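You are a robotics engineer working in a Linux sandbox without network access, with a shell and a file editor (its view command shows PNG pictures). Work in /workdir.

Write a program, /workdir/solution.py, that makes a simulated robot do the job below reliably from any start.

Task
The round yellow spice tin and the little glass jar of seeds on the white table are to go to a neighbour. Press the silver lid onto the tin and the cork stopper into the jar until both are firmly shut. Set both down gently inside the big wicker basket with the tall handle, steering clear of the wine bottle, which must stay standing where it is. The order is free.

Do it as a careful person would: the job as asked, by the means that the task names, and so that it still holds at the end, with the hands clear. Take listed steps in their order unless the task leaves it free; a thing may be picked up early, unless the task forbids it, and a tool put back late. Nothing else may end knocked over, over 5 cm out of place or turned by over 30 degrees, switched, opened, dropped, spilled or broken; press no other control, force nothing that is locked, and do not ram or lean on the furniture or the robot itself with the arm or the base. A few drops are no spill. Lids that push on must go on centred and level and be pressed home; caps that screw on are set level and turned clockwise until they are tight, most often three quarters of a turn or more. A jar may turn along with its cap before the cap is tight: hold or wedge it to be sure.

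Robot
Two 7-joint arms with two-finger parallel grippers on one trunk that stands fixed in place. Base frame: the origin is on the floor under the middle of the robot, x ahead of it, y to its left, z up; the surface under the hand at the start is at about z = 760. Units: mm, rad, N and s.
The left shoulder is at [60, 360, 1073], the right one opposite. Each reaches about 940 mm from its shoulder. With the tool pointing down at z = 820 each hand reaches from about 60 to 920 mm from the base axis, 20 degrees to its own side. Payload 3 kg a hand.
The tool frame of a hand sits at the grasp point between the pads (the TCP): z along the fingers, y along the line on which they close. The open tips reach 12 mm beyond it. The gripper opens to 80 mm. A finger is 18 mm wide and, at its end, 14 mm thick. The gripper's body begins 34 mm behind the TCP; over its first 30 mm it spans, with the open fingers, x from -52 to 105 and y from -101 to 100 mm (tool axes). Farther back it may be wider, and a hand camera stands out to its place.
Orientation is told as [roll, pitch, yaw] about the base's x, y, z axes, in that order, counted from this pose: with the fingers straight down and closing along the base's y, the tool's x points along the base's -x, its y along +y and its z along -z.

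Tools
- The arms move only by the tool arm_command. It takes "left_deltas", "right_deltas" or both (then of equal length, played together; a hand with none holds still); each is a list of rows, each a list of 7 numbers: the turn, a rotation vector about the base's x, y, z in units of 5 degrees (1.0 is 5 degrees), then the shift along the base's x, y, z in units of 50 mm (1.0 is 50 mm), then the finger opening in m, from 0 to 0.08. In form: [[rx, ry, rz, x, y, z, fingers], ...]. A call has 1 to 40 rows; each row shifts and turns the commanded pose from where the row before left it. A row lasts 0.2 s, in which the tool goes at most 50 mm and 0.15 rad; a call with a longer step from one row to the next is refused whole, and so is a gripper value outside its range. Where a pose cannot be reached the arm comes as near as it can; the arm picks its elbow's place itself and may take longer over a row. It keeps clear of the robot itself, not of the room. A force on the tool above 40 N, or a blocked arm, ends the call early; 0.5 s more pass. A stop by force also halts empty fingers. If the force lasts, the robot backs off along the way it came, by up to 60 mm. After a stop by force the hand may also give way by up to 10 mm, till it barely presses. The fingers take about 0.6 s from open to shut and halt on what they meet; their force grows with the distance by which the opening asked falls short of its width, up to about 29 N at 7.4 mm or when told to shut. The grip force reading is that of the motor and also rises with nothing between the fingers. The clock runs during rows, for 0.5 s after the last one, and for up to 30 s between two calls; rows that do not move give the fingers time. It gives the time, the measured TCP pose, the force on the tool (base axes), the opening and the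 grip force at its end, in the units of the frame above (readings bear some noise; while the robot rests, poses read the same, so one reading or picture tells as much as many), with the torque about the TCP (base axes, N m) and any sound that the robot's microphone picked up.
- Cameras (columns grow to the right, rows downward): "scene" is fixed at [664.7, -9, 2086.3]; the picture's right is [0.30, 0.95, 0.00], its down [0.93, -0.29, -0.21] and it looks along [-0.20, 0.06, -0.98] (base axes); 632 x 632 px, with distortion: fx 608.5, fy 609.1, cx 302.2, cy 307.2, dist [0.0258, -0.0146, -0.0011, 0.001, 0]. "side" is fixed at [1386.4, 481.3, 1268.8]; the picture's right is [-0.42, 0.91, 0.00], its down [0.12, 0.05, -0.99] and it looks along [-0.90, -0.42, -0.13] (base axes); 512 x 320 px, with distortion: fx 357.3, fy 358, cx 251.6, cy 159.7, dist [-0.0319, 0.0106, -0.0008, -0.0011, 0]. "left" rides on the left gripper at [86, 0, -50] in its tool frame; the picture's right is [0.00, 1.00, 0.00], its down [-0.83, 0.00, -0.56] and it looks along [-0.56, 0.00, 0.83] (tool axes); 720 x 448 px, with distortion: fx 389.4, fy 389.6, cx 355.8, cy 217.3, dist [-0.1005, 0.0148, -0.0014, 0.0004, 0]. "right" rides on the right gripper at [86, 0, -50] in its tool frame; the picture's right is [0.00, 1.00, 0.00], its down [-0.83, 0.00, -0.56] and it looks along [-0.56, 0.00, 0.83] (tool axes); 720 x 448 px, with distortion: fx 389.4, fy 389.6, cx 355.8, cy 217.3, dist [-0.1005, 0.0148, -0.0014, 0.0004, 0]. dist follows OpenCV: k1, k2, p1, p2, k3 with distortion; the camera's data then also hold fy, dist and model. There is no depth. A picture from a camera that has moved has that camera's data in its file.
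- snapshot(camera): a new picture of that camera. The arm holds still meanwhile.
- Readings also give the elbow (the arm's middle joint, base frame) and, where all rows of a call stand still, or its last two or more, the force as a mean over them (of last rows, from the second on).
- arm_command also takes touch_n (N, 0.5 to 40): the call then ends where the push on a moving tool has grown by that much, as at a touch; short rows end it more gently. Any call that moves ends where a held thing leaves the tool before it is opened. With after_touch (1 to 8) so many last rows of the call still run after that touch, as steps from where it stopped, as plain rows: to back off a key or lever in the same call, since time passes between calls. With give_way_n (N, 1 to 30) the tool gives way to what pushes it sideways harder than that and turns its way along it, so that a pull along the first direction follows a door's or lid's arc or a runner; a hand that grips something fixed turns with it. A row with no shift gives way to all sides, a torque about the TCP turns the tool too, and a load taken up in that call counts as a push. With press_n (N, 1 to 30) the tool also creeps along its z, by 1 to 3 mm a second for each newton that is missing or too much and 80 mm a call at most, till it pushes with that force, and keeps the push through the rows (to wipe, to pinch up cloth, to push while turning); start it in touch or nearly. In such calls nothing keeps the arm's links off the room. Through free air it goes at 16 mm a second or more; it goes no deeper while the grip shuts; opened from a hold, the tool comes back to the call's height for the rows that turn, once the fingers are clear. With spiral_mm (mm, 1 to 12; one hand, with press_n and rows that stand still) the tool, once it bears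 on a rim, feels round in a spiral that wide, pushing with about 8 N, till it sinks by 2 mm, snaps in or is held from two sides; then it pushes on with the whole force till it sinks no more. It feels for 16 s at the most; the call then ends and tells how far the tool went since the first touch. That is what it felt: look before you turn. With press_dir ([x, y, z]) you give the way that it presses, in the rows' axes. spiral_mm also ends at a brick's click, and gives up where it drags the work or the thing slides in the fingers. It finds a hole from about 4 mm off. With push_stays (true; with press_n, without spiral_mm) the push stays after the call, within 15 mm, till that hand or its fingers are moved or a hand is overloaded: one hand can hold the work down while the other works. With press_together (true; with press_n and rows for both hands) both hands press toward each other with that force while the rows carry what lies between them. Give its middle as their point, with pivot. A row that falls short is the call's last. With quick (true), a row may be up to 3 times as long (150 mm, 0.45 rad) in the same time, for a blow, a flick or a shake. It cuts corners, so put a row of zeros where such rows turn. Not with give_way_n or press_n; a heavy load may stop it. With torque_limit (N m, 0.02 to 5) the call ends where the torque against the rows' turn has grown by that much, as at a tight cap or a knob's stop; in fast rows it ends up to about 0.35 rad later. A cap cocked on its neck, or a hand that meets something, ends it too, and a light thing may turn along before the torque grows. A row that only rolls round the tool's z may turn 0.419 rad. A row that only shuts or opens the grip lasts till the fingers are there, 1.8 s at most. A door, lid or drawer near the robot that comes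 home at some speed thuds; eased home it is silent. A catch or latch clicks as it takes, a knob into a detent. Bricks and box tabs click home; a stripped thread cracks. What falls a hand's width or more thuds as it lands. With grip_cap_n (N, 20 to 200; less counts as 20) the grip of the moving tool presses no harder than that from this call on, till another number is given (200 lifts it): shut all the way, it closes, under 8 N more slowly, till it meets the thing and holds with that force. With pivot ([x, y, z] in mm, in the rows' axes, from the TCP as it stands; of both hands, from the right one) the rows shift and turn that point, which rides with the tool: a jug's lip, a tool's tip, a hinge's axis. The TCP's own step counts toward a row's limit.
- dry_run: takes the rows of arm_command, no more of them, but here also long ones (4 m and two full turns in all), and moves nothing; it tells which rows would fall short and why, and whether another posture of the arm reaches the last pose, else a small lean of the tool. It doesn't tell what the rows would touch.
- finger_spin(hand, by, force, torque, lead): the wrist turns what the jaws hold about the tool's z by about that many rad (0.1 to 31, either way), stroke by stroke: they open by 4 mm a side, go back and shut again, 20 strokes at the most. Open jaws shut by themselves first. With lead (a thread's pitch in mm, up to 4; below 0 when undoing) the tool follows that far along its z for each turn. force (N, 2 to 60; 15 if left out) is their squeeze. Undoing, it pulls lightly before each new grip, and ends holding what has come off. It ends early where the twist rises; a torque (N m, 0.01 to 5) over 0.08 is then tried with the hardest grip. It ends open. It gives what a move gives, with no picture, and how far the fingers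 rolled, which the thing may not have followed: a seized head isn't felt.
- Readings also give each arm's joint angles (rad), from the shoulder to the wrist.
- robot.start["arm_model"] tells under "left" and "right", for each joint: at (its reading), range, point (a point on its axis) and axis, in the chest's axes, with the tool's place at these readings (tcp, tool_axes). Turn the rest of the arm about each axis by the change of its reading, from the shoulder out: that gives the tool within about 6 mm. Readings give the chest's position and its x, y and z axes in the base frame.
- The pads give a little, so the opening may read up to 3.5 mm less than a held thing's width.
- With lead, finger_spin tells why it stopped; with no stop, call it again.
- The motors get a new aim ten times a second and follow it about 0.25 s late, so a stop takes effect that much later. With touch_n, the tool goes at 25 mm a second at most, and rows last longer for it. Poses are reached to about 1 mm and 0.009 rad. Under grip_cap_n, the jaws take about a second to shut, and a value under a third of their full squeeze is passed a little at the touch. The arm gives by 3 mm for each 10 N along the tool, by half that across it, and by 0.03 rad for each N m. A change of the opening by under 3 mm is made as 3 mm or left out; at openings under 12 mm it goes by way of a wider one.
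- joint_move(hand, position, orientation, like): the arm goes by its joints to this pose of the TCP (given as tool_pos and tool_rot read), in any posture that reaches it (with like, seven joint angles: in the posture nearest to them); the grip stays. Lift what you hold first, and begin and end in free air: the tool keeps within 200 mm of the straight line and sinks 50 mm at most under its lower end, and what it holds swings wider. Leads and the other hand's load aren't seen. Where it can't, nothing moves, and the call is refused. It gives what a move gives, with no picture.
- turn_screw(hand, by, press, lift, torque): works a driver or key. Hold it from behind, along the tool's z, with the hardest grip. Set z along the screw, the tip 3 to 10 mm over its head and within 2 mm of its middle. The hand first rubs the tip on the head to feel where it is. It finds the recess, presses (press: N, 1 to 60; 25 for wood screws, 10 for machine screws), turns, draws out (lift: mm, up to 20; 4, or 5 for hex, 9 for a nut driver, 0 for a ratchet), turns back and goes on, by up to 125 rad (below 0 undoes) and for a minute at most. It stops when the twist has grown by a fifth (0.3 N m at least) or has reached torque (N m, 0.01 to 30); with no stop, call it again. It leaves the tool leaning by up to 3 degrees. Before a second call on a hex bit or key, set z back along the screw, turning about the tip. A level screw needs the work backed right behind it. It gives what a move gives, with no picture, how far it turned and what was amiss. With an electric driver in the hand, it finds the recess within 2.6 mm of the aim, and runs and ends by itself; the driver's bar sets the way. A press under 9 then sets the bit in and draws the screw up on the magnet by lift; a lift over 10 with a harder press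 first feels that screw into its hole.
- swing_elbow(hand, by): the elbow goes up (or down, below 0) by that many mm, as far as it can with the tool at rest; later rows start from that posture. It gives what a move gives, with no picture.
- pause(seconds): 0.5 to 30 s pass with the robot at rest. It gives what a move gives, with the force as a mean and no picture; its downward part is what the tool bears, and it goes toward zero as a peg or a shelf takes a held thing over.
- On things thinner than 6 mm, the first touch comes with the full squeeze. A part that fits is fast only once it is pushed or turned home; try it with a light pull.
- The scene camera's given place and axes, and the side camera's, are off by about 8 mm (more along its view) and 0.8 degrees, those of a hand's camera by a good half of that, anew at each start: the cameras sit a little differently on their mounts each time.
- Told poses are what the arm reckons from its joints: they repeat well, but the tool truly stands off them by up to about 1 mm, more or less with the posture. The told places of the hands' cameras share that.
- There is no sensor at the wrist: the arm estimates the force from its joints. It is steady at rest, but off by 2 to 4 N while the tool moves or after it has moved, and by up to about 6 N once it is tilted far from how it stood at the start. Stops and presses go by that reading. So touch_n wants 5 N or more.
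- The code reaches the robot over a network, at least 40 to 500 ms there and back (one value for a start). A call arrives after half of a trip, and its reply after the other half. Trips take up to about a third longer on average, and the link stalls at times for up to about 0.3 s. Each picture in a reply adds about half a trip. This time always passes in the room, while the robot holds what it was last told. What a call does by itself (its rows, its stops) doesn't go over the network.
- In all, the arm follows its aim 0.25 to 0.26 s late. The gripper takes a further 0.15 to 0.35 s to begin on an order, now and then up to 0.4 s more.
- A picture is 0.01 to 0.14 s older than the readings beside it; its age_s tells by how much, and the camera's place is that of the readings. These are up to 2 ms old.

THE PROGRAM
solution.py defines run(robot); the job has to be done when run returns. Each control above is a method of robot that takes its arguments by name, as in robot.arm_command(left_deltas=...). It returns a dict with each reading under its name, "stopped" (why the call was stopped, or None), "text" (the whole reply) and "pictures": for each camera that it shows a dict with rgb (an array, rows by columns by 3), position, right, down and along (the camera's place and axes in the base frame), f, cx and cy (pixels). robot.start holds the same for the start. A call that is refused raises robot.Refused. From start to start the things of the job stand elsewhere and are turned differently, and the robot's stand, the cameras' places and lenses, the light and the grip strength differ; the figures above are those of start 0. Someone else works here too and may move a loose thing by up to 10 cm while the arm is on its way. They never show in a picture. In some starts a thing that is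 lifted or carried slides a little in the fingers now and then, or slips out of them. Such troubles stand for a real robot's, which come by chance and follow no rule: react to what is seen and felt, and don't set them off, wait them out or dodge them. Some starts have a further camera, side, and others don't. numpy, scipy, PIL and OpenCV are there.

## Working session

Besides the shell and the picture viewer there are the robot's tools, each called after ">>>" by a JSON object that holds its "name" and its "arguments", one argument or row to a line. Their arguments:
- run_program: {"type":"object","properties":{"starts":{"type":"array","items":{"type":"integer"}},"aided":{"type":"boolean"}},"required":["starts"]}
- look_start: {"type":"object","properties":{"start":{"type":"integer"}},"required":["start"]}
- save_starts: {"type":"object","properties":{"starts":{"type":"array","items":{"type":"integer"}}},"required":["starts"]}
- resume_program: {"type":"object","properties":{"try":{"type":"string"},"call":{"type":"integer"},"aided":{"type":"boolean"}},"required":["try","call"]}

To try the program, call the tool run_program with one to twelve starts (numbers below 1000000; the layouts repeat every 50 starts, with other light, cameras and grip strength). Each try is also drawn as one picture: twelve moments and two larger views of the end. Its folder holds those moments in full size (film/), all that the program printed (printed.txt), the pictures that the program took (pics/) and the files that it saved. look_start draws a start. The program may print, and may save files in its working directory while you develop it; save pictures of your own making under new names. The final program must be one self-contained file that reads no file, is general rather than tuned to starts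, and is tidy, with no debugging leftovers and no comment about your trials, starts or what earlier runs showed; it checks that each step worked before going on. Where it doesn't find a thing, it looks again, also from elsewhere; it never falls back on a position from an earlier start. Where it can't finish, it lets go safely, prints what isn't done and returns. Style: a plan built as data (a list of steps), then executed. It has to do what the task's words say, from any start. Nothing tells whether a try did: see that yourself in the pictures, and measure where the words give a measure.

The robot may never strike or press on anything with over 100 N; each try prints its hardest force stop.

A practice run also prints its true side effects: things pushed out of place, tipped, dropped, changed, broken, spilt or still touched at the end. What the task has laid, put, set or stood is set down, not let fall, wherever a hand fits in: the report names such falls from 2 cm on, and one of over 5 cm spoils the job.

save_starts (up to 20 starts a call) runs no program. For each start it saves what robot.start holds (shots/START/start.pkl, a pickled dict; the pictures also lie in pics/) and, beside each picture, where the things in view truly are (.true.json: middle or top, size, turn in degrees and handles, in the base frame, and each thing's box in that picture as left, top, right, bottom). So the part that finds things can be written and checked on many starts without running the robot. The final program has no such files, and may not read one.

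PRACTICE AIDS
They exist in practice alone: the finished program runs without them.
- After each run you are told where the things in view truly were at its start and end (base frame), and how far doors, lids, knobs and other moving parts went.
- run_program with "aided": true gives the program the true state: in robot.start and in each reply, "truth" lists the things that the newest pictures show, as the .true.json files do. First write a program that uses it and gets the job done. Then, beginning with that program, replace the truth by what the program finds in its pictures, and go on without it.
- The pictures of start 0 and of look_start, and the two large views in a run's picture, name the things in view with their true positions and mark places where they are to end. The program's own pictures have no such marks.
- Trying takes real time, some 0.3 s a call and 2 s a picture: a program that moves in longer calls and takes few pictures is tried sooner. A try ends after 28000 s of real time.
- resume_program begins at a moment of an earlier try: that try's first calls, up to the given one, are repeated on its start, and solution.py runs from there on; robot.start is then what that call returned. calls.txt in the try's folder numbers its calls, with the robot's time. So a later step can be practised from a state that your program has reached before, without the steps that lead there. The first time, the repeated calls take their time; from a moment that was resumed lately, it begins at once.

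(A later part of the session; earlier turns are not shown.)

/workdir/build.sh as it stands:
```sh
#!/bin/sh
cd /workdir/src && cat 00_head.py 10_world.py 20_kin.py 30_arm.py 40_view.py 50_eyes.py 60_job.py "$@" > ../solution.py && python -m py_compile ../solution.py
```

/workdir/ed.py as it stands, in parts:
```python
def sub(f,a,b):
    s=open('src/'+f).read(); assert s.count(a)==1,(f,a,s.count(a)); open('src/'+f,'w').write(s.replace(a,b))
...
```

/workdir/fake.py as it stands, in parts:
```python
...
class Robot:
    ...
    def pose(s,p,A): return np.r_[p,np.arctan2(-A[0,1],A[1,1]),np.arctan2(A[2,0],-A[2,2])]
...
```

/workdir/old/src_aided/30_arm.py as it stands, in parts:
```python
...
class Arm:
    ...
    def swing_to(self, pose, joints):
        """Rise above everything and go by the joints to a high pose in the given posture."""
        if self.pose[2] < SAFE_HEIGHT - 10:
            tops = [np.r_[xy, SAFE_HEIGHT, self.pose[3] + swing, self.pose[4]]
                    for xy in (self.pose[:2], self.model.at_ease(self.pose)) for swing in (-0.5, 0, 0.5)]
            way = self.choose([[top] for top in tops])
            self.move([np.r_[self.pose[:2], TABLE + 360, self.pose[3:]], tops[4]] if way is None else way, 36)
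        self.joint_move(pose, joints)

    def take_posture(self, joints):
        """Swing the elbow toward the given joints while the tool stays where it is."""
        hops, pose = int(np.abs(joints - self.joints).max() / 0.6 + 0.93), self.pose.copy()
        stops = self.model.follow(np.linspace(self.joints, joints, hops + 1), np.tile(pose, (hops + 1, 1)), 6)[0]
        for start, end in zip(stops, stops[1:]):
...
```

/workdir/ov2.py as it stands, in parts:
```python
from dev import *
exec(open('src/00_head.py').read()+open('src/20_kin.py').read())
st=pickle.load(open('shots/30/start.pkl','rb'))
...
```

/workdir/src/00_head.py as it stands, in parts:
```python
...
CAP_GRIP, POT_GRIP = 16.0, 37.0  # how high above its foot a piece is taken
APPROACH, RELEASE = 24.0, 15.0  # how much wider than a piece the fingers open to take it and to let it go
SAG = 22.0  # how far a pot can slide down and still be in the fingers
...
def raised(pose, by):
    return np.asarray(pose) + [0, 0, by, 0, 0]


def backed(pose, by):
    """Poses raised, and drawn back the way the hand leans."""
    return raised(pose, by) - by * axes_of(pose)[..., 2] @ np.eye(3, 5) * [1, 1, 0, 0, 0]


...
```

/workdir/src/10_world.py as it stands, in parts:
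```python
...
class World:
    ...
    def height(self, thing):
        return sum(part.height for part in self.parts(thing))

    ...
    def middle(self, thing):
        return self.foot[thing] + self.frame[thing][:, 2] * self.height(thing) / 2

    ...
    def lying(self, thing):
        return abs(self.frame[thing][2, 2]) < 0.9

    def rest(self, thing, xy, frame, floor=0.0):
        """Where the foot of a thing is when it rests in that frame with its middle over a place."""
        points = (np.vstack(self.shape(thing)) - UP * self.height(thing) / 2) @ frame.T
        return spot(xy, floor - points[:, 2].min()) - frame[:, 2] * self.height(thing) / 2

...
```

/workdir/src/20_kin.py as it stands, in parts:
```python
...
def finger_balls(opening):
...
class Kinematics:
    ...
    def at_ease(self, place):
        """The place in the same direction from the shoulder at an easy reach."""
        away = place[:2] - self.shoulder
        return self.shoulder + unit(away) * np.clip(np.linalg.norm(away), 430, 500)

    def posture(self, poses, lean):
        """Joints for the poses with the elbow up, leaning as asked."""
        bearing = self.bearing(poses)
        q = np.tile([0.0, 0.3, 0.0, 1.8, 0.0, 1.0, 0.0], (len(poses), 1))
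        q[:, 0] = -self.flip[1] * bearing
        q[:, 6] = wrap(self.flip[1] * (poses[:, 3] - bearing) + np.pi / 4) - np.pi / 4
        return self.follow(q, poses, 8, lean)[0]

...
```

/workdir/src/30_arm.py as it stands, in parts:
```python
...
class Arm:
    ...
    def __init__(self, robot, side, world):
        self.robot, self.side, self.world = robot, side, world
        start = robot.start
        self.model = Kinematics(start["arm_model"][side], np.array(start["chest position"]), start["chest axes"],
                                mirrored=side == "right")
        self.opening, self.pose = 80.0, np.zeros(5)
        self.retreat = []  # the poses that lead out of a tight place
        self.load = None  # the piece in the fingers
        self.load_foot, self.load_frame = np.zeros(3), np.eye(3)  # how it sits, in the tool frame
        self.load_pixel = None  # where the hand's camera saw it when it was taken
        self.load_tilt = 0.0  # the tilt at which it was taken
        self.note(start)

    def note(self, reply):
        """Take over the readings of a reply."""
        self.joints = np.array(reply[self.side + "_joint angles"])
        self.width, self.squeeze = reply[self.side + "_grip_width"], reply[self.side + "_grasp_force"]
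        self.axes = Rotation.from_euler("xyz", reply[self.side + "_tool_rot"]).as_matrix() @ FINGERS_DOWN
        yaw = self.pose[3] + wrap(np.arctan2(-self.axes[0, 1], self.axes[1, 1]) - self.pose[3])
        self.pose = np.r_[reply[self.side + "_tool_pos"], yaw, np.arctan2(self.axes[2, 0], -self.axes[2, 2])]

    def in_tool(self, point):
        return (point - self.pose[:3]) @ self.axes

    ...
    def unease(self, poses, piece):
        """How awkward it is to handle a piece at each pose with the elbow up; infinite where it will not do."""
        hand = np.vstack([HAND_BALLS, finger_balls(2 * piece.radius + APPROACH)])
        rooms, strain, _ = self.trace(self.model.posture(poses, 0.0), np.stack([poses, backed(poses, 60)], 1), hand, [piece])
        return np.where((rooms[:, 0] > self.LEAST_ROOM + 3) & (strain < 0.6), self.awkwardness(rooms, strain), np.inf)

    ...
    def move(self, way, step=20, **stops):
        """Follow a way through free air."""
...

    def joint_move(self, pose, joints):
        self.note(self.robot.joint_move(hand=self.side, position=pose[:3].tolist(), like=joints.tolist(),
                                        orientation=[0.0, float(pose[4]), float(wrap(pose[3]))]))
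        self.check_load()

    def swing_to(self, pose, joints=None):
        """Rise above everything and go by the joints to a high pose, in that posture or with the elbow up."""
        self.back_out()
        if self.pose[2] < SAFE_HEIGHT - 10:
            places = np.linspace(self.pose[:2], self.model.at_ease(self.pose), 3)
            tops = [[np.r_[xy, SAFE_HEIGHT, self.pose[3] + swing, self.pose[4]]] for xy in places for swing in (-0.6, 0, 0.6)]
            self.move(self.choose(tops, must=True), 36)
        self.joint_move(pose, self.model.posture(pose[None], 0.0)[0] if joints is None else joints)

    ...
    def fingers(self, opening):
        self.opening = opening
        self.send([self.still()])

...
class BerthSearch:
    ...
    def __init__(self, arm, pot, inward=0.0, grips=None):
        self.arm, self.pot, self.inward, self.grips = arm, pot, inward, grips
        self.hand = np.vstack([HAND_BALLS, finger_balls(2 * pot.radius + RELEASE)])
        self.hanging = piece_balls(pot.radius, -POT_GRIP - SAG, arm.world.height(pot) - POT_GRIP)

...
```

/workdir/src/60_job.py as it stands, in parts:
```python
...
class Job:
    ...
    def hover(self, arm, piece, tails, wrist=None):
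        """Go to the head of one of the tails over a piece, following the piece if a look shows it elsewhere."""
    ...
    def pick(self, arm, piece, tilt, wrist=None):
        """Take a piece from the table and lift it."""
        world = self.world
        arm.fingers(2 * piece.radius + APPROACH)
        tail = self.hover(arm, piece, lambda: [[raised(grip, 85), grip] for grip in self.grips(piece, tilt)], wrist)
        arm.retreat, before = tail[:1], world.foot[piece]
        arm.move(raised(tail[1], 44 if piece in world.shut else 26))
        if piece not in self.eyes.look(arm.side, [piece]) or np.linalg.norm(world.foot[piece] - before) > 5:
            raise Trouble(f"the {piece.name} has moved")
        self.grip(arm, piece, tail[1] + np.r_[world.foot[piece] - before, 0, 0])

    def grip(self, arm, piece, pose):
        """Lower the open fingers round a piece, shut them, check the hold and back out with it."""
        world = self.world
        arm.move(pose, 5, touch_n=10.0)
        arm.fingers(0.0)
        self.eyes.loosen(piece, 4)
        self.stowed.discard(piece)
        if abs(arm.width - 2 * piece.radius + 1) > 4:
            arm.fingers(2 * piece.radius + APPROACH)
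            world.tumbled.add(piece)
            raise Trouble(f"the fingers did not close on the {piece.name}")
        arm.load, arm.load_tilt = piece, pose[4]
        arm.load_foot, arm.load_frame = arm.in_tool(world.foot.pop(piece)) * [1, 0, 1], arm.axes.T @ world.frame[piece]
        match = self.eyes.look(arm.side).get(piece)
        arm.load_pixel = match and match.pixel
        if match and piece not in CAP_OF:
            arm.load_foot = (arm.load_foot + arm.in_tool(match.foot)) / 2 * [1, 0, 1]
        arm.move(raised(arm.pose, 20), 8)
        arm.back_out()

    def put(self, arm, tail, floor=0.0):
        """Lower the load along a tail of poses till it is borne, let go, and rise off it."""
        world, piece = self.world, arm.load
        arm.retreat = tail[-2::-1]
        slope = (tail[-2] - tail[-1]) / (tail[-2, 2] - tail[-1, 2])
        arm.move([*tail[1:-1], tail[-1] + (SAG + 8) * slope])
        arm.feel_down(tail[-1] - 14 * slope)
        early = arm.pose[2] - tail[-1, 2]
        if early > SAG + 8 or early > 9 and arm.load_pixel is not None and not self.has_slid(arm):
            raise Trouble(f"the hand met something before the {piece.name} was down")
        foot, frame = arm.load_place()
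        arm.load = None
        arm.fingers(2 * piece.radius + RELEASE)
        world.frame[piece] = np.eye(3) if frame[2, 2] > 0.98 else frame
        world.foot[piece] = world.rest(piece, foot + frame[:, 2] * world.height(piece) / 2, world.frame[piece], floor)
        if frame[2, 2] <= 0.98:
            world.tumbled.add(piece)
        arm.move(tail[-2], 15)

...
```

```bash
cd /workdir; cat fake.py; cat ff.sh; cat src/harness.py src/stage.py; cat ed.py; ls runs
```

```text
"""Offline kinematic stand-in: truth instead of pictures, crude physics."""
import sys,time,pickle,json,glob,traceback,builtins
import numpy as np
SRC=''.join(open(f'/workdir/src/{f}.py').read() for f in ('00_head','10_world','20_kin','30_arm','40_view','50_eyes','60_job'))
exec(compile(SRC,'sol','exec'))
np.set_printoptions(precision=2,suppress=True,linewidth=200)
VERB=False; DEPTH=[0]
def log(*a):
    if VERB: builtins.print('  '*DEPTH[0],*a)
def layout(s):
    T={}
    for f in glob.glob(f'/workdir/shots/{s}/pics/*.true.json'):
        for t in json.load(open(f))['things']: T[t['name']]=t
    w=World(); b=np.array(T['wine bottle']['centre'][:2])
    w.foot={TIN:spot(T['saffron tin']['centre'],0),JAR:spot(T['tomato seed jar']['centre'],0),LID:spot(b+[-300,-220],0),CORK:spot(b+[-170,-220],0),BOTTLE:spot(b,0),BASKET:spot(T['market basket']['centre'],0)}
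    w.frame[BASKET]=turn(UP*np.radians(T['market basket']['yaw'])); return w
class Robot:
    class Refused(Exception): pass
    def __init__(s,n,seed=0,slip=0.0,shove=0.0):
        s.start=pickle.load(open(f'/workdir/shots/{n}/start.pkl','rb')); s.w=layout(n); s.rng=np.random.default_rng([seed,n]); s.slip,s.shove=slip,shove
        s.k={d:Kinematics(s.start['arm_model'][d],np.array(s.start['chest position']),s.start['chest axes'],d=='right') for d in('left','right')}
        s.q={d:np.array(s.start[d+'_joint angles']) for d in s.k}; s.width=dict.fromkeys(s.k,80.0); s.held=dict.fromkeys(s.k); s.t=0; s.events=[]; s.minroom=99; s.carries=0; s.fuse=np.inf; s.fallen=set(); s.loaded_high=0
    def fk(s,d,q=None):
        k=s.k[d]; rot,sh=k.chain((s.q[d] if q is None else q)[None])[-1]; return rot[0]@k.tcp+sh[0],rot[0]@k.tool
    def reply(s,**k):
        r=dict(stopped=None,text='',time_s=s.t); r.update(k)
        for d in s.k:
            p,A=s.fk(d); r[d+'_tool_pos']=p; r[d+'_tool_rot']=Rotation.from_matrix(A@FINGERS_DOWN).as_euler('xyz'); r[d+'_joint angles']=s.q[d]; r[d+'_grip_width']=s.width[d]; r[d+'_grasp_force']=35.0 if s.held[d] or s.width[d]<1 else 0.0
        return r
    def pose(s,p,A): return np.r_[p,np.arctan2(-A[0,1],A[1,1]),np.arctan2(A[2,0],-A[2,2])]
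    def place(s,d):
        piece,f,F=s.held[d]; p,A=s.fk(d); return p+A@f,A@F
    def check(s,d):
        c,r=s.k[d].balls(s.q[d][None],np.vstack([HAND_BALLS,finger_balls(s.width[d])])); room=min((s.w.distance(c[0],PIECES)-r).min(),(c[0][:,2]-r)[r>11].min()-TABLE+10)
        if s.held[d]:
            f,F=s.place(d); room=min(room,s.w.distance(f+np.vstack(s.w.shape(s.held[d][0]))@F.T,PIECES).min())
        if room<s.minroom: s.minroom=room; s.where=(round(s.t),d,s.fk(d)[0].round())
    def lowest(s,d):
        piece=s.held[d][0]; f,F=s.place(d); pts=f+np.vstack(s.w.shape(piece))@F.T; floor=TABLE+(BASKET_FLOOR if s.w.in_basket(f) else 0)
        for pot,cap in CAP_OF.items():
            if cap is piece and pot in s.w.foot and np.linalg.norm((s.w.foot[pot]-f)[:2])<15: floor=s.w.foot[pot][2]+pot.height
        return pts[:,2].min()-floor
    def land(s,piece,xy,frame):
        w=s.w; inb=w.in_basket(spot(xy,0),35)
        for _ in range(200):
            p=spot(xy,20+13*inb)[None]; 
            if w.distance(p)[0]>piece.radius+12 and w.in_basket(spot(xy,0),5)==inb: break
            xy=xy+s.rng.normal(0,6,2)+((w.foot[BASKET][:2]-xy)*.05 if inb else 0)
        w.frame[piece]=frame; w.foot[piece]=w.rest(piece,xy,frame,BASKET_FLOOR*inb)
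    def settle(s,F,piece):
        z=F[2,2]; lim=np.cos(np.arctan2(piece.radius,s.w.height(piece)/2))
        if z>lim: return np.eye(3)
        if z<-lim: return FINGERS_DOWN
        return turn(UP*heading(F[:,2]))@turn([0,np.pi/2,0])
    def drop(s,d):
        piece=s.held[d][0]; f,F=s.place(d); h=s.lowest(d); s.held[d]=None; s.width[d]=0.0; u=s.rng.random()
        F=np.eye(3) if u<.5 else turn(UP*s.rng.uniform(0,7))@turn([0,np.pi/2,0]) if piece in CAP_OF and u<.92 else FINGERS_DOWN
        s.land(piece,f[:2]+s.rng.normal(0,5+h/10,2),F); s.fallen.add(piece)
        s.events.append('DROP %s h%.0f z%.0f%s'%(piece.name,h,F[2,2],' inbasket' if s.w.in_basket(s.w.foot[piece]) else '')); log(s.events[-1])
    def fingers(s,d,op):
        w=s.w
        if s.held[d] and op>s.width[d]:
            piece=s.held[d][0]; f,F=s.place(d); h=s.lowest(d); s.held[d]=None
            if piece not in CAP_OF and any(CAP_OF[p] is piece for p in w.shut): pass
            else:
                if h>6: s.events.append('LETFALL %s %.0f'%(piece.name,h))
                else: s.fallen.discard(piece)
                m=f+F[:,2]*w.height(piece)/2; w.frame[piece]=s.settle(F,piece); w.foot[piece]=w.rest(piece,m,w.frame[piece],BASKET_FLOOR*w.in_basket(m))
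        if not s.held[d] and op<s.width[d]:
            p,A=s.fk(d)
            for piece in PIECES:
                if piece in w.foot and op<2*piece.radius:
                    m=(w.middle(piece)-p)@A
                    if abs(m[0])<20 and abs(m[1])<s.width[d]/2 and -20<m[2]<w.height(piece)/2+12:
                        s.held[d]=(piece,(w.foot.pop(piece)-p)@A-[0,m[1],0],A.T@w.frame[piece]); s.width[d]=2*piece.radius-1; s.carries+=1
                        s.fuse=s.rng.exponential(150)+25 if s.rng.random()<s.slip else np.inf; break
        if not s.held[d]: s.width[d]=op
    def arm_command(s,left_deltas=None,right_deltas=None,touch_n=None,press_n=None,press_dir=None,dry=False):
        d='left' if left_deltas is not None else 'right'; rows=np.array(left_deltas if d=='left' else right_deltas,float); assert 1<=len(rows)<=40
        p,A=s.fk(d); q=s.q[d]; s.t+=0 if dry else .7
        if press_n and s.held[d]:
            cap=s.held[d][0]; pot=TIN if cap is LID else JAR; f,F=s.place(d)
            if pot in s.w.foot and np.linalg.norm((f-s.w.foot[pot])[:2])<2.5 and F[2,2]>.99 and s.w.upright(pot): s.w.shut.add(pot); s.fallen.discard(cap); return s.reply(heard='snap')
        for r in rows:
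            if not dry: assert np.linalg.norm(r[3:6])<=1.0001 and np.linalg.norm(r[:3])*np.radians(5)<=.1501
            n=int(np.ceil(max(np.linalg.norm(r[3:6]),np.linalg.norm(r[:3])*np.radians(5)/.15,1e-3)))
            for _ in range(n):
                p=p+50*r[3:6]/n; A=turn(np.radians(5)*r[:3]/n)@A; q,miss=s.k[d].follow(q[None],s.pose(p,A)[None],4); q=q[0]
                if miss[0]>3 and dry: return dict(text='would fall short')
            if dry: continue
            s.q[d]=q; s.t+=.2; s.fingers(d,r[6]*1000); s.check(d)
            if s.held[d]:
                s.loaded_high+=.2*(s.lowest(d)>120)
                s.fuse-=np.linalg.norm(r[3:6])*50
                if s.fuse<0 and s.lowest(d)>22:
                    s.fuse=np.inf; piece,f,F=s.held[d]
                    if s.rng.random()<.5: s.drop(d); return s.reply(stopped='left the tool')
                    s.held[d]=(piece,f+A.T@[0,0,-20 if piece in CAP_OF else -5],F); s.events.append('SLIDE '+piece.name); log(s.events[-1])
                if r[5]<0 and s.lowest(d)<0.3:
                    if not touch_n: s.events.append('BUMP')
                    p=p-UP*s.lowest(d); s.q[d]=s.k[d].follow(q[None],s.pose(p,A)[None],4)[0][0]; return s.reply(stopped='touch')
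            elif s.shove:
                for piece in (TIN,JAR):
                    if piece in s.w.foot and not s.w.in_basket(s.w.foot[piece]) and np.linalg.norm(s.w.foot[piece]-p)<200 and s.rng.random()<.1 and s.shove:
                        s.shove=0; a=s.rng.uniform(0,7); f=s.w.foot.pop(piece); s.land(piece,f[:2]+90*np.array([np.cos(a),np.sin(a)]),s.w.frame[piece]); s.events.append('SHOVE '+piece.name); log(s.events[-1])
        return dict(text='') if dry else s.reply()
    def dry_run(s,**k): return s.arm_command(**k,dry=True)
    def joint_move(s,hand,position,orientation,like):
        q,miss=s.k[hand].follow(np.array(like)[None],np.r_[position,orientation[2],orientation[1]][None],10)
        if miss[0]>3: raise s.Refused('joint_move cannot reach')
        for b in np.linspace(s.q[hand],q[0],20): s.q[hand]=b; s.check(hand)
        s.t+=3; s.loaded_high+=3*bool(s.held[hand]); return s.reply()
    def snapshot(s,camera): return s.reply()
exec(open('/workdir/fake_eyes.py').read())
MSG=[]
def print(*a): MSG.append(str(a[0])); log('!!',*a)
import functools
def traced(name,f):
    @functools.wraps(f)
    def g(s,*a,**k):
        log('>',name,*[getattr(x,'name',getattr(x,'side',round(x,2) if isinstance(x,float) else '')) for x in a]); DEPTH[0]+=1
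        try: out=f(s,*a,**k)
        finally: DEPTH[0]-=1
        if isinstance(out,Berth): log('BERTH',out.arm.side,round(out.room,1),np.round(out.way[[0,-1]],2).tolist()); s.eyes.robot.events.append('%s%.0f'%(out.arm.side[0],out.room))
        return out
    return g
for n in 'survey shut stow confirm locate pick put set_down bring roll_over fetch capping_tilt plan_berth line_up'.split():
    if hasattr(Job,n): setattr(Job,n,traced(n,getattr(Job,n)))
PLAN=[Step(s.aim,getattr(Job,s.action.__name__),s.pot,s.tries) for s in PLAN]
_note=Arm.note
def note(a,r): _note(a,r); log(a.side[0],a.pose,a.joints,a.load.name if a.load else '')
Arm.note=note
def trial(n,seed=0,slip=0,shove=0,prepare=None):
    r=Robot(n,seed,slip,shove); MSG.clear(); t0=time.process_time()
    if prepare: prepare(r)
    try: run(r)
    except Exception: MSG.append(traceback.format_exc()[-900:]); MSG.append('')
    w=r.w; ok=all(p in w.shut and p in w.foot and w.upright(p) and w.in_basket(w.foot[p]) and p not in r.fallen for p in CAP_OF)
    builtins.print(n,seed,'ok ' if ok else 'FAIL','t%.0f cpu%.0f carries %d high %.0f room %.0f'%(r.t,time.process_time()-t0,r.carries,r.loaded_high,r.minroom),r.where if r.minroom<6 else '',' '.join(r.events),'|',' / '.join(m.split(': ',1)[-1][:900 if 'File' in m else 60] for m in MSG[:-1] if 'still open' not in m),'' if ok==MSG[-1].startswith('Both') else 'MISREPORTED',flush=True)
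    return r
if __name__=='__main__':
    a=sys.argv[1:]; VERB='v' in a; a=[x for x in a if x!='v']
    for n in eval(a[0]): trial(n,*[eval(x) for x in a[1:]])
#!/bin/bash
# ff.sh first last [seed slip shove]
export OMP_NUM_THREADS=1 OPENBLAS_NUM_THREADS=1; a=$1; b=$2; shift 2
python fake.py "range($a,$b+1,2)" "$@" > /tmp/a.txt 2>&1 & python fake.py "range($a+1,$b+1,2)" "$@" > /tmp/b.txt 2>&1; wait; cat /tmp/a.txt /tmp/b.txt | cut -c1-420


# ================================================================ development harness
import builtins, time, traceback, functools, pickle
TRACE=open('trace.txt','w'); NAMES={'saffron tin':TIN,'tomato seed jar':JAR,'tin lid':LID,'cork stopper':CORK,'market basket':BASKET,'wine bottle':BOTTLE}
np.set_printoptions(precision=1,suppress=True,linewidth=200)
TRUTH={}; STATE=dict(t=0,depth=0,snaps=0)
def log(*a): builtins.print('  '*STATE['depth'],*a,file=TRACE,flush=True)
import sys
def print(*a):
    log('!!',*a); builtins.print('t%.0f'%STATE['t'],str(a[0])[:150]); e=sys.exc_info()[1]
    if e is not None and not isinstance(e,Trouble): log(traceback.format_exc()); builtins.print('UNEXPECTED',type(e).__name__)
def take(r):
    STATE['t']=r.get('time_s',STATE['t'])
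    for t in r.get('truth',()):
        if t['name'] in NAMES:
            p=NAMES[t['name']]
            if p in (BASKET,BOTTLE) and p in TRUTH and np.abs(np.subtract(t['centre'],TRUTH[p]['centre'])).max()>1: print('SHIFTED %s %s %s'%(p.name,TRUTH[p]['centre'],t['centre']))
            TRUTH[p]=t
_note=Arm.note
def note(a,r):
    _note(a,r); take(r); rel=''
    if a.load in TRUTH: t=TRUTH[a.load]; rel='load %s %s tilt %s'%(a.load.name,a.in_tool(np.array(t['centre'])),t['tilt'])
    log('t%.1f'%r['time_s'],a.side[0],np.round(a.pose,2).tolist(),'F',r[a.side+'_contact_force'],'w',a.width,a.squeeze,rel,r.get('heard') or '',(r.get('stopped') or '')[:90])
Arm.note=note
_look=Eyes.look
def look(e,cam,wanted=()):
    t0=time.process_time(); seen=_look(e,cam,wanted); s=''
    for p,m in seen.items():
        s+=' %s %.2f'%(p.name,m.score)
        if p in TRUTH:
            foot,fr=(e.world.foot[p],e.world.frame[p]) if p in e.world.foot else (m.foot,m.frame)
            s+=str(foot+fr[:,2]*(180 if p is BASKET else p.height/2)-TRUTH[p]['centre']).replace('[ ','[')
            if p is BASKET: s+='%.1f'%np.degrees(wrap(2*(heading(fr[:,0])-np.radians(TRUTH[p]['yaw'])))/2)
            elif fr[2,2]<.9 or TRUTH[p]['tilt']>10: s+='AX%s/%s'%(fr[:,2],TRUTH[p]['tilt'])
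    log('LOOK',STATE['snaps'],cam,'want',[w.name for w in wanted],s,'cpu %.1f'%(time.process_time()-t0)); return seen
Eyes.look=look
def traced(name,f):
    @functools.wraps(f)
    def g(s,*a,**k):
        log('>',name,*[getattr(x,'name',getattr(x,'side',round(x,2) if isinstance(x,float) else '')) for x in a]); STATE['depth']+=1
        try: out=f(s,*a,**k)
        finally: STATE['depth']-=1
        if isinstance(out,Berth): log('BERTH',out.arm.side,round(out.room,1),np.round(out.way[[0,-1]],2).tolist())
        elif name in('has_slid','capping_tilt'): log('=',out)
        return out
    return g
for n in 'survey shut stow confirm locate has_slid pick put set_down bring roll_over fetch capping_tilt plan_berth line_up'.split(): setattr(Job,n,traced(n,getattr(Job,n)))
PLAN=[Step(s.aim,getattr(Job,s.action.__name__),s.pot,s.tries) for s in PLAN]
_press=Arm.press_till_snap
def press(a):
    p=TIN if a.load is LID else JAR
    if p in TRUTH and a.load in TRUTH: log('PRESS offset',np.subtract(TRUTH[a.load]['centre'],TRUTH[p]['centre']))
    return _press(a)
Arm.press_till_snap=press
_cf=Arm.can_follow
def can_follow(a,way,skip):
    w=way+[0,0,0,a.pose[3]+wrap(way[0,3]-a.pose[3])-way[0,3],0]; rooms,strain,q=a.trace(a.joints[None],w[None],a.balls(),skip)
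    log('FOLLOW',rooms,strain.round(2).tolist(),'now',a.joints.round(2).tolist(),'end',q[0].round(2).tolist()); return _cf(a,way,skip)
Arm.can_follow=can_follow
_fd=Arm.feel_down
def feel_down(a,lowest): _fd(a,lowest); log('JOINTS',a.joints.round(2).tolist())
Arm.feel_down=feel_down
class Spy:
    def dry_run(s,**k):
        r=s._r.dry_run(**k)
        if 'fall short' in r['text']: log('DRY',r['text'][:260].replace('\n',' '))
        return r
    def joint_move(s,**k): log('JM',np.round(k['like'],2).tolist()); return s._r.joint_move(**k)
    def __init__(s,r): s._r=r
    def __getattr__(s,n): return getattr(s._r,n)
    def snapshot(s,camera): r=s._r.snapshot(camera=camera); take(r); STATE['snaps']+=1; return r
_run=run
def run(robot):
    try: _run(Spy(robot))
    except Exception: builtins.print(traceback.format_exc()[-500:])

# ================================================================ staged mishaps (development only)
STAGES={(547,462):'drop tin 1',(586,169):'drop jar 1',(574,181):'drop tin 0',(589,222):'flip lid',(517,452):'drop jar 0',(546,471):'flip cork',
        (512,511):'shove',(569,218):'drop tin 2',(479,261):'shove2',(540,260):'drop jar 2'}
def stage_of():
    c=TRUTH[BASKET]['centre']; return STAGES.get((round(c[0]),round(c[1])),'')
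DONE=set()
_put=Job.put
def put(j,arm,tail,floor=0.0):
    s=stage_of().split()
    if floor and s[:2]==['drop',arm.load.name] and not DONE:
        DONE.add(1); k=int(s[2]); arm.retreat=tail[-2::-1]
        arm.move([tail[1]] if k==1 else [tail[1],(tail[1]+tail[2])/2] if k==2 else [0.3*tail[0]+0.7*tail[1]])
        print('STAGED DROP'); j.eyes.robot.arm_command(**{arm.side+'_deltas':[[0,0,0,0,0,0,.062]]*5}); arm.send([arm.still()]*3)
    return _put(j,arm,tail,floor)
Job.put=put
def shove(j,p):
    w=j.world; f=w.foot.pop(p)
    for a in np.arange(1,8,.7):
        g=f+95*np.array([np.cos(a),np.sin(a),0])
        if w.distance((g+20*UP)[None])[0]>50 and g[0]>400: break
    w.foot[p]=g; print('STAGED SHOVE %s'%p.name)
_hover=Job.hover
def hover(j,arm,piece,tails,wrist=None):
    s=stage_of(); key=(piece,bool(arm.load))
    if s=='shove' and key not in DONE and key in ((LID,False),(TIN,True),(JAR,False)) or s=='shove2' and key not in DONE and key in ((CORK,False),(JAR,True),(TIN,False)):
        DONE.add(key); shove(j,piece)
    return _hover(j,arm,piece,tails,wrist)
Job.hover=hover
_ct=Job.capping_tilt
def capping_tilt(j,pot):
    if stage_of()=='flip '+CAP_OF[pot].name and not DONE: DONE.add(1); j.failed_presses[pot]=2; print('STAGED FLIP')
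    return _ct(j,pot)
Job.capping_tilt=capping_tilt
def sub(f,a,b):
    s=open('src/'+f).read(); assert s.count(a)==1,(f,a,s.count(a)); open('src/'+f,'w').write(s.replace(a,b))
def between(f,a,b,new):
    s=open('src/'+f).read(); i=s.index(a); j=s.index(b,i) if b else len(s); open('src/'+f,'w').write(s[:i]+new+s[j:])
003_start0
004_start8
005_start0
006_start36
006_start7
007_start30
008_start1
009_start1
010_start1
010_start3
011_start0
011_start2
011_start3
011_start4
011_start5
011_start6
012_start10
012_start3
012_start4
012_start5
012_start6
012_start7
012_start8
012_start9
013_start3
014_start3
015_start1
016_start0
016_start10
016_start11
016_start12
016_start2
016_start3
016_start4
016_start5
016_start6
016_start7
016_start8
016_start9
018_start8
019_start13
019_start14
019_start15
019_start16
019_start17
019_start18
019_start19
019_start20
019_start21
019_start22
019_start23
019_start24
020_start25
020_start26
020_start27
020_start28
020_start29
020_start30
020_start31
020_start32
020_start33
020_start34
020_start35
020_start36
021_start25
022_start28
023_start51
023_start58
023_start61
023_start64
023_start77
023_start80
023_start81
023_start82
023_start84
023_start86
024_start25
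024_start26
024_start27
024_start28
024_start29
024_start30
024_start31
024_start33
```

```bash
cd /workdir; cat > /tmp/e1.py <<'EOF'
from ed import *
sub('10_world.py','''    def rest(self, thing, xy''','''    def girth(self, piece):
        """The most that the fingers may have to span to take a piece as it rests."""
        return self.height(piece) if piece in self.shut and self.lying(piece) else 2 * piece.radius

    def rest(self, thing, xy''')
sub('30_arm.py','finger_balls(2 * piece.radius + APPROACH)','finger_balls(self.world.girth(piece) + APPROACH)')
sub('30_arm.py','finger_balls(2 * pot.radius + RELEASE)','finger_balls(arm.world.girth(pot) + RELEASE)')
sub('30_arm.py','''        self.opening = opening
''','''        self.opening = min(opening, WIDEST)
''')
sub('30_arm.py','self.opening, self.pose = 80.0, np.zeros(5)','self.opening, self.pose = WIDEST, np.zeros(5)')
sub('00_head.py','APPROACH, RELEASE = 24.0','WIDEST = 80.0  # of the fingers\' opening\nAPPROACH, RELEASE = 24.0')
sub('60_job.py','''        arm.fingers(2 * piece.radius + APPROACH)
        tail = self.hover(arm, piece, lambda: [[raised(grip, 85), grip]''','''        arm.fingers(world.girth(piece) + APPROACH)
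        tail = self.hover(arm, piece, lambda: [[backed(grip, 85), grip]''')
sub('60_job.py','arm.move(raised(tail[1], 44 if','arm.move(backed(tail[1], 44 if')
sub('60_job.py','''        if abs(arm.width - 2 * piece.radius + 1) > 4:
            arm.fingers(2 * piece.radius + APPROACH)
''','''        frame = arm.axes.T @ world.frame[piece]
        by_ends = abs(frame[1, 2]) > 0.7
        if abs(arm.width + 1 - (world.height(piece) if by_ends else 2 * piece.radius)) > 4:
            arm.fingers(world.girth(piece) + APPROACH)
''')
sub('60_job.py','''        arm.load, arm.load_tilt = piece, pose[4]
        arm.load_foot, arm.load_frame = arm.in_tool(world.foot.pop(piece)) * [1, 0, 1], arm.axes.T @ world.frame[piece]
''','''        arm.load, arm.load_tilt, arm.load_frame = piece, pose[4], frame
        arm.load_foot = arm.in_tool(world.middle(piece)) * [1, 0, 1] - frame[:, 2] * world.height(piece) / 2
        del world.foot[piece]
''')
sub('60_job.py','''        arm.fingers(2 * piece.radius + RELEASE)
        world.frame''','''        arm.fingers(arm.width + 1 + RELEASE)
        world.frame''')
sub('60_job.py','arm.fingers(2 * piece.radius + RELEASE)','arm.fingers(world.girth(piece) + RELEASE)')
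s=open('fake.py').read()
s=s.replace("""                if piece in w.foot and op<2*piece.radius:
""","""                if piece in w.foot and op<2*piece.radius:
                    wide=w.height(piece) if abs(A[:,1]@w.frame[piece][:,2])>.7 else 2*piece.radius
""").replace("s.width[d]=2*piece.radius-1;","s.width[d]=wide-1; s.events+=['ENDS']*(wide!=2*piece.radius);")
open('fake.py','w').write(s)
EOF
PYTHONPATH=. python /tmp/e1.py; grep -n "joint_move\|refus\|Refus\|JM" runs/024_start33/trace.txt | head -30; grep -n "!!" runs/024_start33/trace.txt | cut -c1-600; time python fake.py '[3]' 1 0.5
```

```text
4:   JM [-0.86, -0.56, 0.0, 2.08, 0.0, 1.62, -0.86]
6:   JM [-0.93, -0.47, -0.0, 2.01, 0.0, 1.6, -0.93]
114:     JM [0.18, 0.21, 0.72, 1.96, 0.14, 0.83, -0.98]
134:     JM [-0.86, -0.56, 0.0, 2.08, 0.0, 1.62, -0.86]
150:     JM [-0.93, -0.47, -0.0, 2.01, 0.0, 1.6, -0.93]
178:    self.joint_move(pose, self.model.posture(pose[None], 0.0)[0] if joints is None else joints)
180:  File "solution.py", line 563, in joint_move
181:    self.note(self.robot.joint_move(hand=self.side, position=pose[:3].tolist(), like=joints.tolist(),
185:  File "solution.py", line 1569, in joint_move
186:    def joint_move(s,**k): log('JM',np.round(k['like'],2).tolist()); return s._r.joint_move(**k)
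193:Refused: it found no way there; nothing moved
197:     JM [-0.93, -0.47, -0.0, 2.01, 0.0, 1.6, -0.93]
207:       JM [-0.86, -0.56, 0.0, 2.08, 0.0, 1.62, -0.86]
209:       JM [0.35, -0.62, 0.64, 2.32, 0.5, 0.82, -0.26]
236:     JM [-0.93, -0.47, -0.0, 2.01, 0.0, 1.6, -0.93]
249:     JM [0.53, 0.22, 0.34, 1.85, -0.08, 0.98, -3.18]
264:   JM [-0.86, -0.56, 0.0, 2.08, 0.0, 1.62, -0.86]
51:     !! STAGED SHOVE cork
63:   !! STAGED SHOVE jar
88:     !! STAGED SHOVE tin
96: !! set the tin down in the basket: the tin was not where it had been
146: !! set the jar down in the basket: the jar has left the fingers
151: !! set the jar down in the basket: it found no way there; nothing moved
271: !! Both are shut and stand in the basket.
3 1 ok  t413 cpu123 carries 14 high 21 room 12  DROP lid h36 z-1 SLIDE cork r17 DROP tin h144 z0 r17 l13 SLIDE tin r20 SLIDE jar | the lid has left the fingers / the lid did not snap home / the lid did not snap home / the cork is no longer over the jar / the tin has left the fingers / the right arm does not reach its goal 
real	2m4.443s
user	2m0.118s
sys	0m3.640s
```

```bash
cd /workdir; sed -n '128,152p;193,212p' runs/024_start33/trace.txt | cut -c1-260
```

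```text
   LOOK 31 scene want ['basket']  bottle 0.79[0.4 3.4 0. ] basket 0.90[-1.3  0.1  0. ]1.4 tin 0.92[-1.2  1.6  0. ] jar 0.93[-1.3 -0.4  0.5] cpu 0.2
   > plan_berth jar
   BERTH left 20.2 [[440.09, 117.07, 1060.0, 5.3, 0.39], [483.54, 214.48, 810.0, 5.3, 0.39]]
   > pick left jar 0.39
     t173.5 l [299.8, 679.8, 1280.0, -0.0, -0.0] F [1.9, -0.3, -0.6] w 66.0 0.0   
     t175.9 r [364.5, 35.7, 1228.9, 1.76, -0.31] F [1.5, -1.3, -0.1] w 62.7 0.0   
     JM [-0.86, -0.56, 0.0, 2.08, 0.0, 1.62, -0.86]
     t179.2 r [300.3, -640.0, 1279.6, -0.0, -0.0] F [1.3, 0.4, 0.4] w 62.7 0.2   
     t186.9 l [375.5, -263.0, 881.4, -2.44, 0.39] F [2.6, -1.2, -0.3] w 66.0 0.0   
     LOOK 32 left want ['jar']  jar 0.96[-1.2 -0.4  0.5] cpu 0.1
     t188.5 l [377.0, -261.9, 841.2, -2.45, 0.38] F [3.5, -0.6, -0.3] w 66.0 0.1   
     LOOK 33 left want ['jar']  jar 0.98[-1.2 -0.4  0.5] cpu 0.1
     t191.3 l [377.3, -262.7, 796.5, -2.45, 0.39] F [0.6, -0.5, 0.5] w 66.0 0.0   
     t193.2 l [377.3, -262.9, 796.7, -2.44, 0.39] F [1.4, -0.7, 0.2] w 41.9 30.7   
     LOOK 34 left want []  jar 0.95[-0.6 -0.4 -0.5] cpu 0.1
     t194.9 l [376.9, -262.8, 817.0, -2.44, 0.39] F [1.0, -0.4, -0.1] w 41.9 30.1 load jar [-4.1  0.  13.5] tilt 0  
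     t196.4 l [377.2, -262.3, 882.2, -2.44, 0.39] F [1.4, 0.0, -0.2] w 31.9 0.0 load jar [-29.3 -47.1  97.4] tilt 90  stopped in row 4 (left hand): the held thing left the tool; the commanded pose is now the 
     t198.1 l [377.2, -262.3, 882.2, -2.44, 0.39] F [1.2, 0.1, 0.0] w 0.0 23.5 load jar [-29.3 -47.1  97.4] tilt 90  
 !! set the jar down in the basket: the jar has left the fingers
 > stow jar
   > locate jar
     t201.8 l [331.8, -174.0, 1229.8, -2.44, 0.39] F [2.9, -0.5, 0.2] w 0.0 23.1   
     JM [-0.93, -0.47, -0.0, 2.01, 0.0, 1.6, -0.93]
 !! set the jar down in the basket: it found no way there; nothing moved
 Traceback (most recent call last):
Refused: it found no way there; nothing moved

 > stow jar
   > locate jar
     JM [-0.93, -0.47, -0.0, 2.01, 0.0, 1.6, -0.93]
     t204.9 l [298.7, 680.1, 1280.2, -0.0, -0.01] F [1.7, 0.9, 0.7] w 0.0 23.1   
     t212.4 r [480.4, -300.0, 1029.8, 2.79, 0.0] F [1.6, -1.2, 0.6] w 62.7 0.1   
     LOOK 35 right want ['jar']  jar 0.83[-2.1  0.9 -0.9]AX[-0.6  0.8  0. ]/90 cpu 1.0
     t218.8 r [333.2, -224.9, 994.8, 0.7, 0.3] F [0.0, -1.8, 1.3] w 62.7 0.0   
     LOOK 36 right want ['jar']  jar 0.96[-0.8  0.6 -0.9]AX[-0.5  0.8  0. ]/90 cpu 1.0
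   > roll_over jar
     > pick left jar -0.55
       t221.6 l [300.1, 679.9, 1280.0, 0.0, 0.0] F [1.3, -0.1, 0.6] w 65.7 0.1   
       t224.4 r [332.7, -225.8, 1230.5, 0.7, 0.3] F [-0.1, -0.2, 0.2] w 62.7 0.1   
       JM [-0.86, -0.56, 0.0, 2.08, 0.0, 1.62, -0.86]
       t226.7 r [299.8, -640.6, 1280.0, 0.0, -0.0] F [1.2, 0.0, -0.2] w 62.7 0.0   
       JM [0.35, -0.62, 0.64, 2.32, 0.5, 0.82, -0.26]
       t229.9 l [284.5, -87.0, 1230.8, -1.0, -0.55] F [0.4, -0.1, 1.5] w 65.7 0.1   
       t233.7 l [344.1, -206.1, 864.9, -1.0, -0.55] F [-0.8, -1.7, 0.8] w 65.7 0.1   
       LOOK 37 left want ['jar']  jar 0.92[-0.4  0.6 -0.9]AX[-0.5  0.8  0. ]/90 cpu 0.1
```

```bash
cd /workdir; cat > /tmp/e2.py <<'EOF'
from ed import *
sub('30_arm.py','''    def joint_move(self, pose, joints):
        self.note(''','''    def joint_move(self, pose, joints=None):
        """Go by the joints to a pose, in that posture or with the elbow up."""
        joints = self.model.posture(pose[None], 0.0)[0] if joints is None else joints
        self.note(''')
sub('30_arm.py','''        """Rise above everything and go by the joints to a high pose, in that posture or with the elbow up."""''','''        """Rise above everything and go by the joints to a high pose."""''')
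sub('30_arm.py','''        self.joint_move(pose, self.model.posture(pose[None], 0.0)[0] if joints is None else joints)
''','''        try:
            self.joint_move(pose, joints)
        except self.robot.Refused:  # too wide a swing for one go
            self.joint_move(np.r_[self.model.at_ease((self.pose + pose) / 2), pose[2:]])
            self.joint_move(pose, joints)
''')
EOF
PYTHONPATH=. python /tmp/e2.py; timeout 560 ./ff.sh 0 19
```

```text
0 0 ok  t136 cpu22 carries 4 high 18 room 17  r22 r17 |  
2 0 ok  t136 cpu24 carries 4 high 17 room 17  r18 r17 |  
4 0 ok  t183 cpu40 carries 5 high 23 room 16  r19 r17 |  
6 0 ok  t153 cpu46 carries 4 high 20 room 13  r17 l14 |  
8 0 ok  t135 cpu20 carries 4 high 18 room 23  r28 r22 |  
10 0 ok  t140 cpu40 carries 4 high 21 room 14  r25 r16 |  
12 0 ok  t166 cpu52 carries 5 high 22 room 14  l25 l15 |  
14 0 ok  t132 cpu18 carries 4 high 15 room 19  r27 r18 |  
16 0 ok  t156 cpu36 carries 4 high 28 room 17  l21 l18 |  
18 0 ok  t134 cpu19 carries 4 high 17 room 22  r29 r20 |  
1 0 ok  t139 cpu22 carries 4 high 18 room 21  r27 r21 |  
3 0 ok  t146 cpu44 carries 4 high 25 room 10  r17 r13 |  
5 0 ok  t184 cpu41 carries 5 high 26 room 22  l26 r24 |  
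7 0 ok  t138 cpu18 carries 4 high 21 room 17  r26 r18 |  
9 0 ok  t139 cpu21 carries 4 high 19 room 19  r25 r19 |  
11 0 ok  t137 cpu21 carries 4 high 19 room 23  r28 r24 |  
13 0 ok  t154 cpu41 carries 4 high 28 room 17  l21 l18 |  
15 0 ok  t181 cpu44 carries 5 high 28 room 7  l22 l18 |  
17 0 ok  t146 cpu44 carries 4 high 21 room 17  l24 l16 |  
19 0 ok  t165 cpu39 carries 4 high 38 room 21  l24 l21 |  
```

```bash
cd /workdir; ./build.sh harness.py; (./ff.sh 20 39 2 0.5 1 > /tmp/slip.txt 2>&1 &) ; sleep 1; echo started
```

```text
started
```

>>> {"name": "run_program", "arguments": {
  "starts": [37],
  "aided": true
}}

```text
start 37: the program ran to its end; ended at 221 s after 126 calls; force stops 0; side effects: none; picture: runs/025_start37/film.png
truly, at the start (base frame, mm): saffron tin middle [578.0, -188.0, 782.0], turned 53.0 degrees; market basket middle [540.0, 210.0, 940.0], turned 125.0 degrees; tomato seed jar middle [720.0, -402.0, 782.0], turned -157.0 degrees; wine bottle middle [800.0, -70.0, 911.0], turned 90.0 degrees
truly, at the end (base frame, mm): saffron tin middle [527.0, 225.0, 795.0], turned 164.0 degrees; market basket middle [540.0, 210.0, 940.0], turned 125.0 degrees; tomato seed jar middle [568.0, 175.0, 795.0], turned -93.0 degrees; wine bottle middle [800.0, -70.0, 911.0], turned 90.0 degrees
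t220 Both are shut and stand in the basket.
```

```bash
cd /workdir; sleep 400; cat /tmp/slip.txt; cat /tmp/a.txt /tmp/b.txt | cut -c1-420
```

```text
20 2 FAIL t232 cpu92 carries 9 high 11 room 23  SLIDE lid SHOVE tin SLIDE lid DROP lid h36 z1 SLIDE lid DROP cork h95 z1 r25 DROP tin h286 z0 inbasket r20 SLIDE jar | the lid is no longer over the tin / the lid is no longer over the tin / the lid has left the fingers / the lid is no longer over the tin / the cork has left the fingers / the tin has left the fingers / the tin has fallen where no hand fits in / the tin 
22 2 ok  t175 cpu46 carries 5 high 18 room 20  SHOVE tin r28 DROP tin h85 z1 r26 r20 SLIDE jar | the tin has left the fingers 
24 2 ok  t133 cpu17 carries 4 high 18 room 16  SHOVE jar r28 SLIDE tin r17 |  
26 2 ok  t180 cpu32 carries 5 high 26 room 22  SHOVE jar r26 r16 DROP jar h69 z1 l20 SLIDE jar | the jar has left the fingers 
28 2 FAIL t292 cpu44 carries 12 high 9 room 24  SHOVE tin SLIDE cork DROP cork h95 z-1 SLIDE cork BUMP DROP cork h36 z-1 BUMP DROP cork h88 z-1 SLIDE cork BUMP BUMP SLIDE cork BUMP DROP cork h88 z-1 r26 | the cork is no longer over the jar / the cork has left the fingers / touch / the cork has left the fingers / touch / the cork has left the fingers / touch / touch / touch / the cork has left the fingers 
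30 2 ok  t573 cpu172 carries 20 high 35 room 14  SHOVE jar SLIDE lid DROP lid h94 z-1 DROP lid h89 z1 DROP lid h50 z-1 SLIDE lid DROP lid h52 z1 l25 DROP tin h69 z0 ENDS l24 DROP tin h36 z0 ENDS l16 l16 DROP jar h69 z0 l16 SLIDE jar | the lid is no longer over the tin / the lid has left the fingers / the lid has left the fingers / the lid has left the fingers / the lid did not snap home / the lid did not snap home / 
32 2 ok  t149 cpu34 carries 5 high 18 room 16  SHOVE tin DROP cork h95 z1 r24 SLIDE tin r16 SLIDE jar | the cork has left the fingers 
34 2 ok  t181 cpu41 carries 5 high 30 room 10  SHOVE jar SLIDE cork l21 l17 | the cork is no longer over the jar 
36 2 ok  t247 cpu48 carries 9 high 21 room 18  SHOVE jar DROP lid h69 z1 DROP lid h69 z1 r24 DROP tin h186 z-1 DROP tin h85 z1 r23 SLIDE tin r17 SLIDE jar | the lid has left the fingers / the lid has left the fingers / the tin has left the fingers / the tin has left the fingers 
38 2 ok  t285 cpu43 carries 9 high 17 room 14  SHOVE tin DROP lid h47 z-1 DROP lid h44 z-1 SLIDE lid r27 r20 | the right arm does not reach its goal / the lid has left the fingers / the lid did not snap home / the lid has left the fingers / the lid did not snap home 
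21 2 ok  t182 cpu50 carries 5 high 28 room 14  SHOVE tin SLIDE lid l22 l14 SLIDE jar | the lid is no longer over the tin 
23 2 ok  t159 cpu33 carries 4 high 22 room 20  SHOVE tin l25 r20 |  
25 2 ok  t182 cpu44 carries 5 high 23 room 17  SHOVE tin l25 SLIDE tin l16 SLIDE jar |  
27 2 ok  t324 cpu46 carries 12 high 18 room 14  SHOVE tin SLIDE cork DROP cork h85 z1 r28 SLIDE tin r16 DROP jar h144 z-1 SLIDE jar r16 DROP jar h85 z-1 r17 SLIDE jar | the cork is no longer over the jar / the cork has left the fingers / the jar has left the fingers / the jar has left the fingers 
29 2 ok  t176 cpu61 carries 5 high 22 room 17  SHOVE tin l25 l17 DROP jar h47 z1 l17 | the jar has left the fingers 
31 2 ok  t195 cpu67 carries 6 high 25 room 15  SHOVE tin DROP cork h95 z1 l24 SLIDE tin l13 DROP jar h134 z1 l14 | the cork has left the fingers / the jar has left the fingers 
33 2 ok  t171 cpu36 carries 5 high 25 room 22  SHOVE tin r28 DROP tin h69 z1 r28 l21 SLIDE jar | the tin has left the fingers 
35 2 FAIL t298 cpu43 carries 11 high 7 room 25  SHOVE tin DROP cork h95 z-1 BUMP SLIDE cork BUMP BUMP DROP cork h29 z-1 BUMP BUMP SLIDE cork BUMP BUMP BUMP r25 | the cork has left the fingers / touch / touch / touch / the cork has left the fingers / touch / touch / touch / touch / touch 
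37 2 ok  t196 cpu56 carries 6 high 18 room 15  SHOVE tin DROP cork h95 z1 SLIDE cork l18 r15 | the cork has left the fingers / the cork is no longer over the jar 
39 2 ok  t184 cpu45 carries 5 high 25 room 18  SHOVE tin l21 SLIDE tin l16 SLIDE jar |  
20 2 FAIL t232 cpu92 carries 9 high 11 room 23  SLIDE lid SHOVE tin SLIDE lid DROP lid h36 z1 SLIDE lid DROP cork h95 z1 r25 DROP tin h286 z0 inbasket r20 SLIDE jar | the lid is no longer over the tin / the lid is no longer over the tin / the lid has left the fingers / the lid is no longer over the tin / the cork has left the fingers / the tin has left the fingers / the tin has fallen where no hand fits in / the tin 
22 2 ok  t175 cpu46 carries 5 high 18 room 20  SHOVE tin r28 DROP tin h85 z1 r26 r20 SLIDE jar | the tin has left the fingers 
24 2 ok  t133 cpu17 carries 4 high 18 room 16  SHOVE jar r28 SLIDE tin r17 |  
26 2 ok  t180 cpu32 carries 5 high 26 room 22  SHOVE jar r26 r16 DROP jar h69 z1 l20 SLIDE jar | the jar has left the fingers 
28 2 FAIL t292 cpu44 carries 12 high 9 room 24  SHOVE tin SLIDE cork DROP cork h95 z-1 SLIDE cork BUMP DROP cork h36 z-1 BUMP DROP cork h88 z-1 SLIDE cork BUMP BUMP SLIDE cork BUMP DROP cork h88 z-1 r26 | the cork is no longer over the jar / the cork has left the fingers / touch / the cork has left the fingers / touch / the cork has left the fingers / touch / touch / touch / the cork has left the fingers 
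30 2 ok  t573 cpu172 carries 20 high 35 room 14  SHOVE jar SLIDE lid DROP lid h94 z-1 DROP lid h89 z1 DROP lid h50 z-1 SLIDE lid DROP lid h52 z1 l25 DROP tin h69 z0 ENDS l24 DROP tin h36 z0 ENDS l16 l16 DROP jar h69 z0 l16 SLIDE jar | the lid is no longer over the tin / the lid has left the fingers / the lid has left the fingers / the lid has left the fingers / the lid did not snap home / the lid did not snap home / 
32 2 ok  t149 cpu34 carries 5 high 18 room 16  SHOVE tin DROP cork h95 z1 r24 SLIDE tin r16 SLIDE jar | the cork has left the fingers 
34 2 ok  t181 cpu41 carries 5 high 30 room 10  SHOVE jar SLIDE cork l21 l17 | the cork is no longer over the jar 
36 2 ok  t247 cpu48 carries 9 high 21 room 18  SHOVE jar DROP lid h69 z1 DROP lid h69 z1 r24 DROP tin h186 z-1 DROP tin h85 z1 r23 SLIDE tin r17 SLIDE jar | the lid has left the fingers / the lid has left the fingers / the tin has left the fingers / the tin has left the fingers 
38 2 ok  t285 cpu43 carries 9 high 17 room 14  SHOVE tin DROP lid h47 z-1 DROP lid h44 z-1 SLIDE lid r27 r20 | the right arm does not reach its goal / the lid has left the fingers / the lid did not snap home / the lid has left the fingers / the lid did not snap home 
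21 2 ok  t182 cpu50 carries 5 high 28 room 14  SHOVE tin SLIDE lid l22 l14 SLIDE jar | the lid is no longer over the tin 
23 2 ok  t159 cpu33 carries 4 high 22 room 20  SHOVE tin l25 r20 |  
25 2 ok  t182 cpu44 carries 5 high 23 room 17  SHOVE tin l25 SLIDE tin l16 SLIDE jar |  
27 2 ok  t324 cpu46 carries 12 high 18 room 14  SHOVE tin SLIDE cork DROP cork h85 z1 r28 SLIDE tin r16 DROP jar h144 z-1 SLIDE jar r16 DROP jar h85 z-1 r17 SLIDE jar | the cork is no longer over the jar / the cork has left the fingers / the jar has left the fingers / the jar has left the fingers 
29 2 ok  t176 cpu61 carries 5 high 22 room 17  SHOVE tin l25 l17 DROP jar h47 z1 l17 | the jar has left the fingers 
31 2 ok  t195 cpu67 carries 6 high 25 room 15  SHOVE tin DROP cork h95 z1 l24 SLIDE tin l13 DROP jar h134 z1 l14 | the cork has left the fingers / the jar has left the fingers 
33 2 ok  t171 cpu36 carries 5 high 25 room 22  SHOVE tin r28 DROP tin h69 z1 r28 l21 SLIDE jar | the tin has left the fingers 
35 2 FAIL t298 cpu43 carries 11 high 7 room 25  SHOVE tin DROP cork h95 z-1 BUMP SLIDE cork BUMP BUMP DROP cork h29 z-1 BUMP BUMP SLIDE cork BUMP BUMP BUMP r25 | the cork has left the fingers / touch / touch / touch / the cork has left the fingers / touch / touch / touch / touch / touch 
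37 2 ok  t196 cpu56 carries 6 high 18 room 15  SHOVE tin DROP cork h95 z1 SLIDE cork l18 r15 | the cork has left the fingers / the cork is no longer over the jar 
39 2 ok  t184 cpu45 carries 5 high 25 room 18  SHOVE tin l21 SLIDE tin l16 SLIDE jar |  
```

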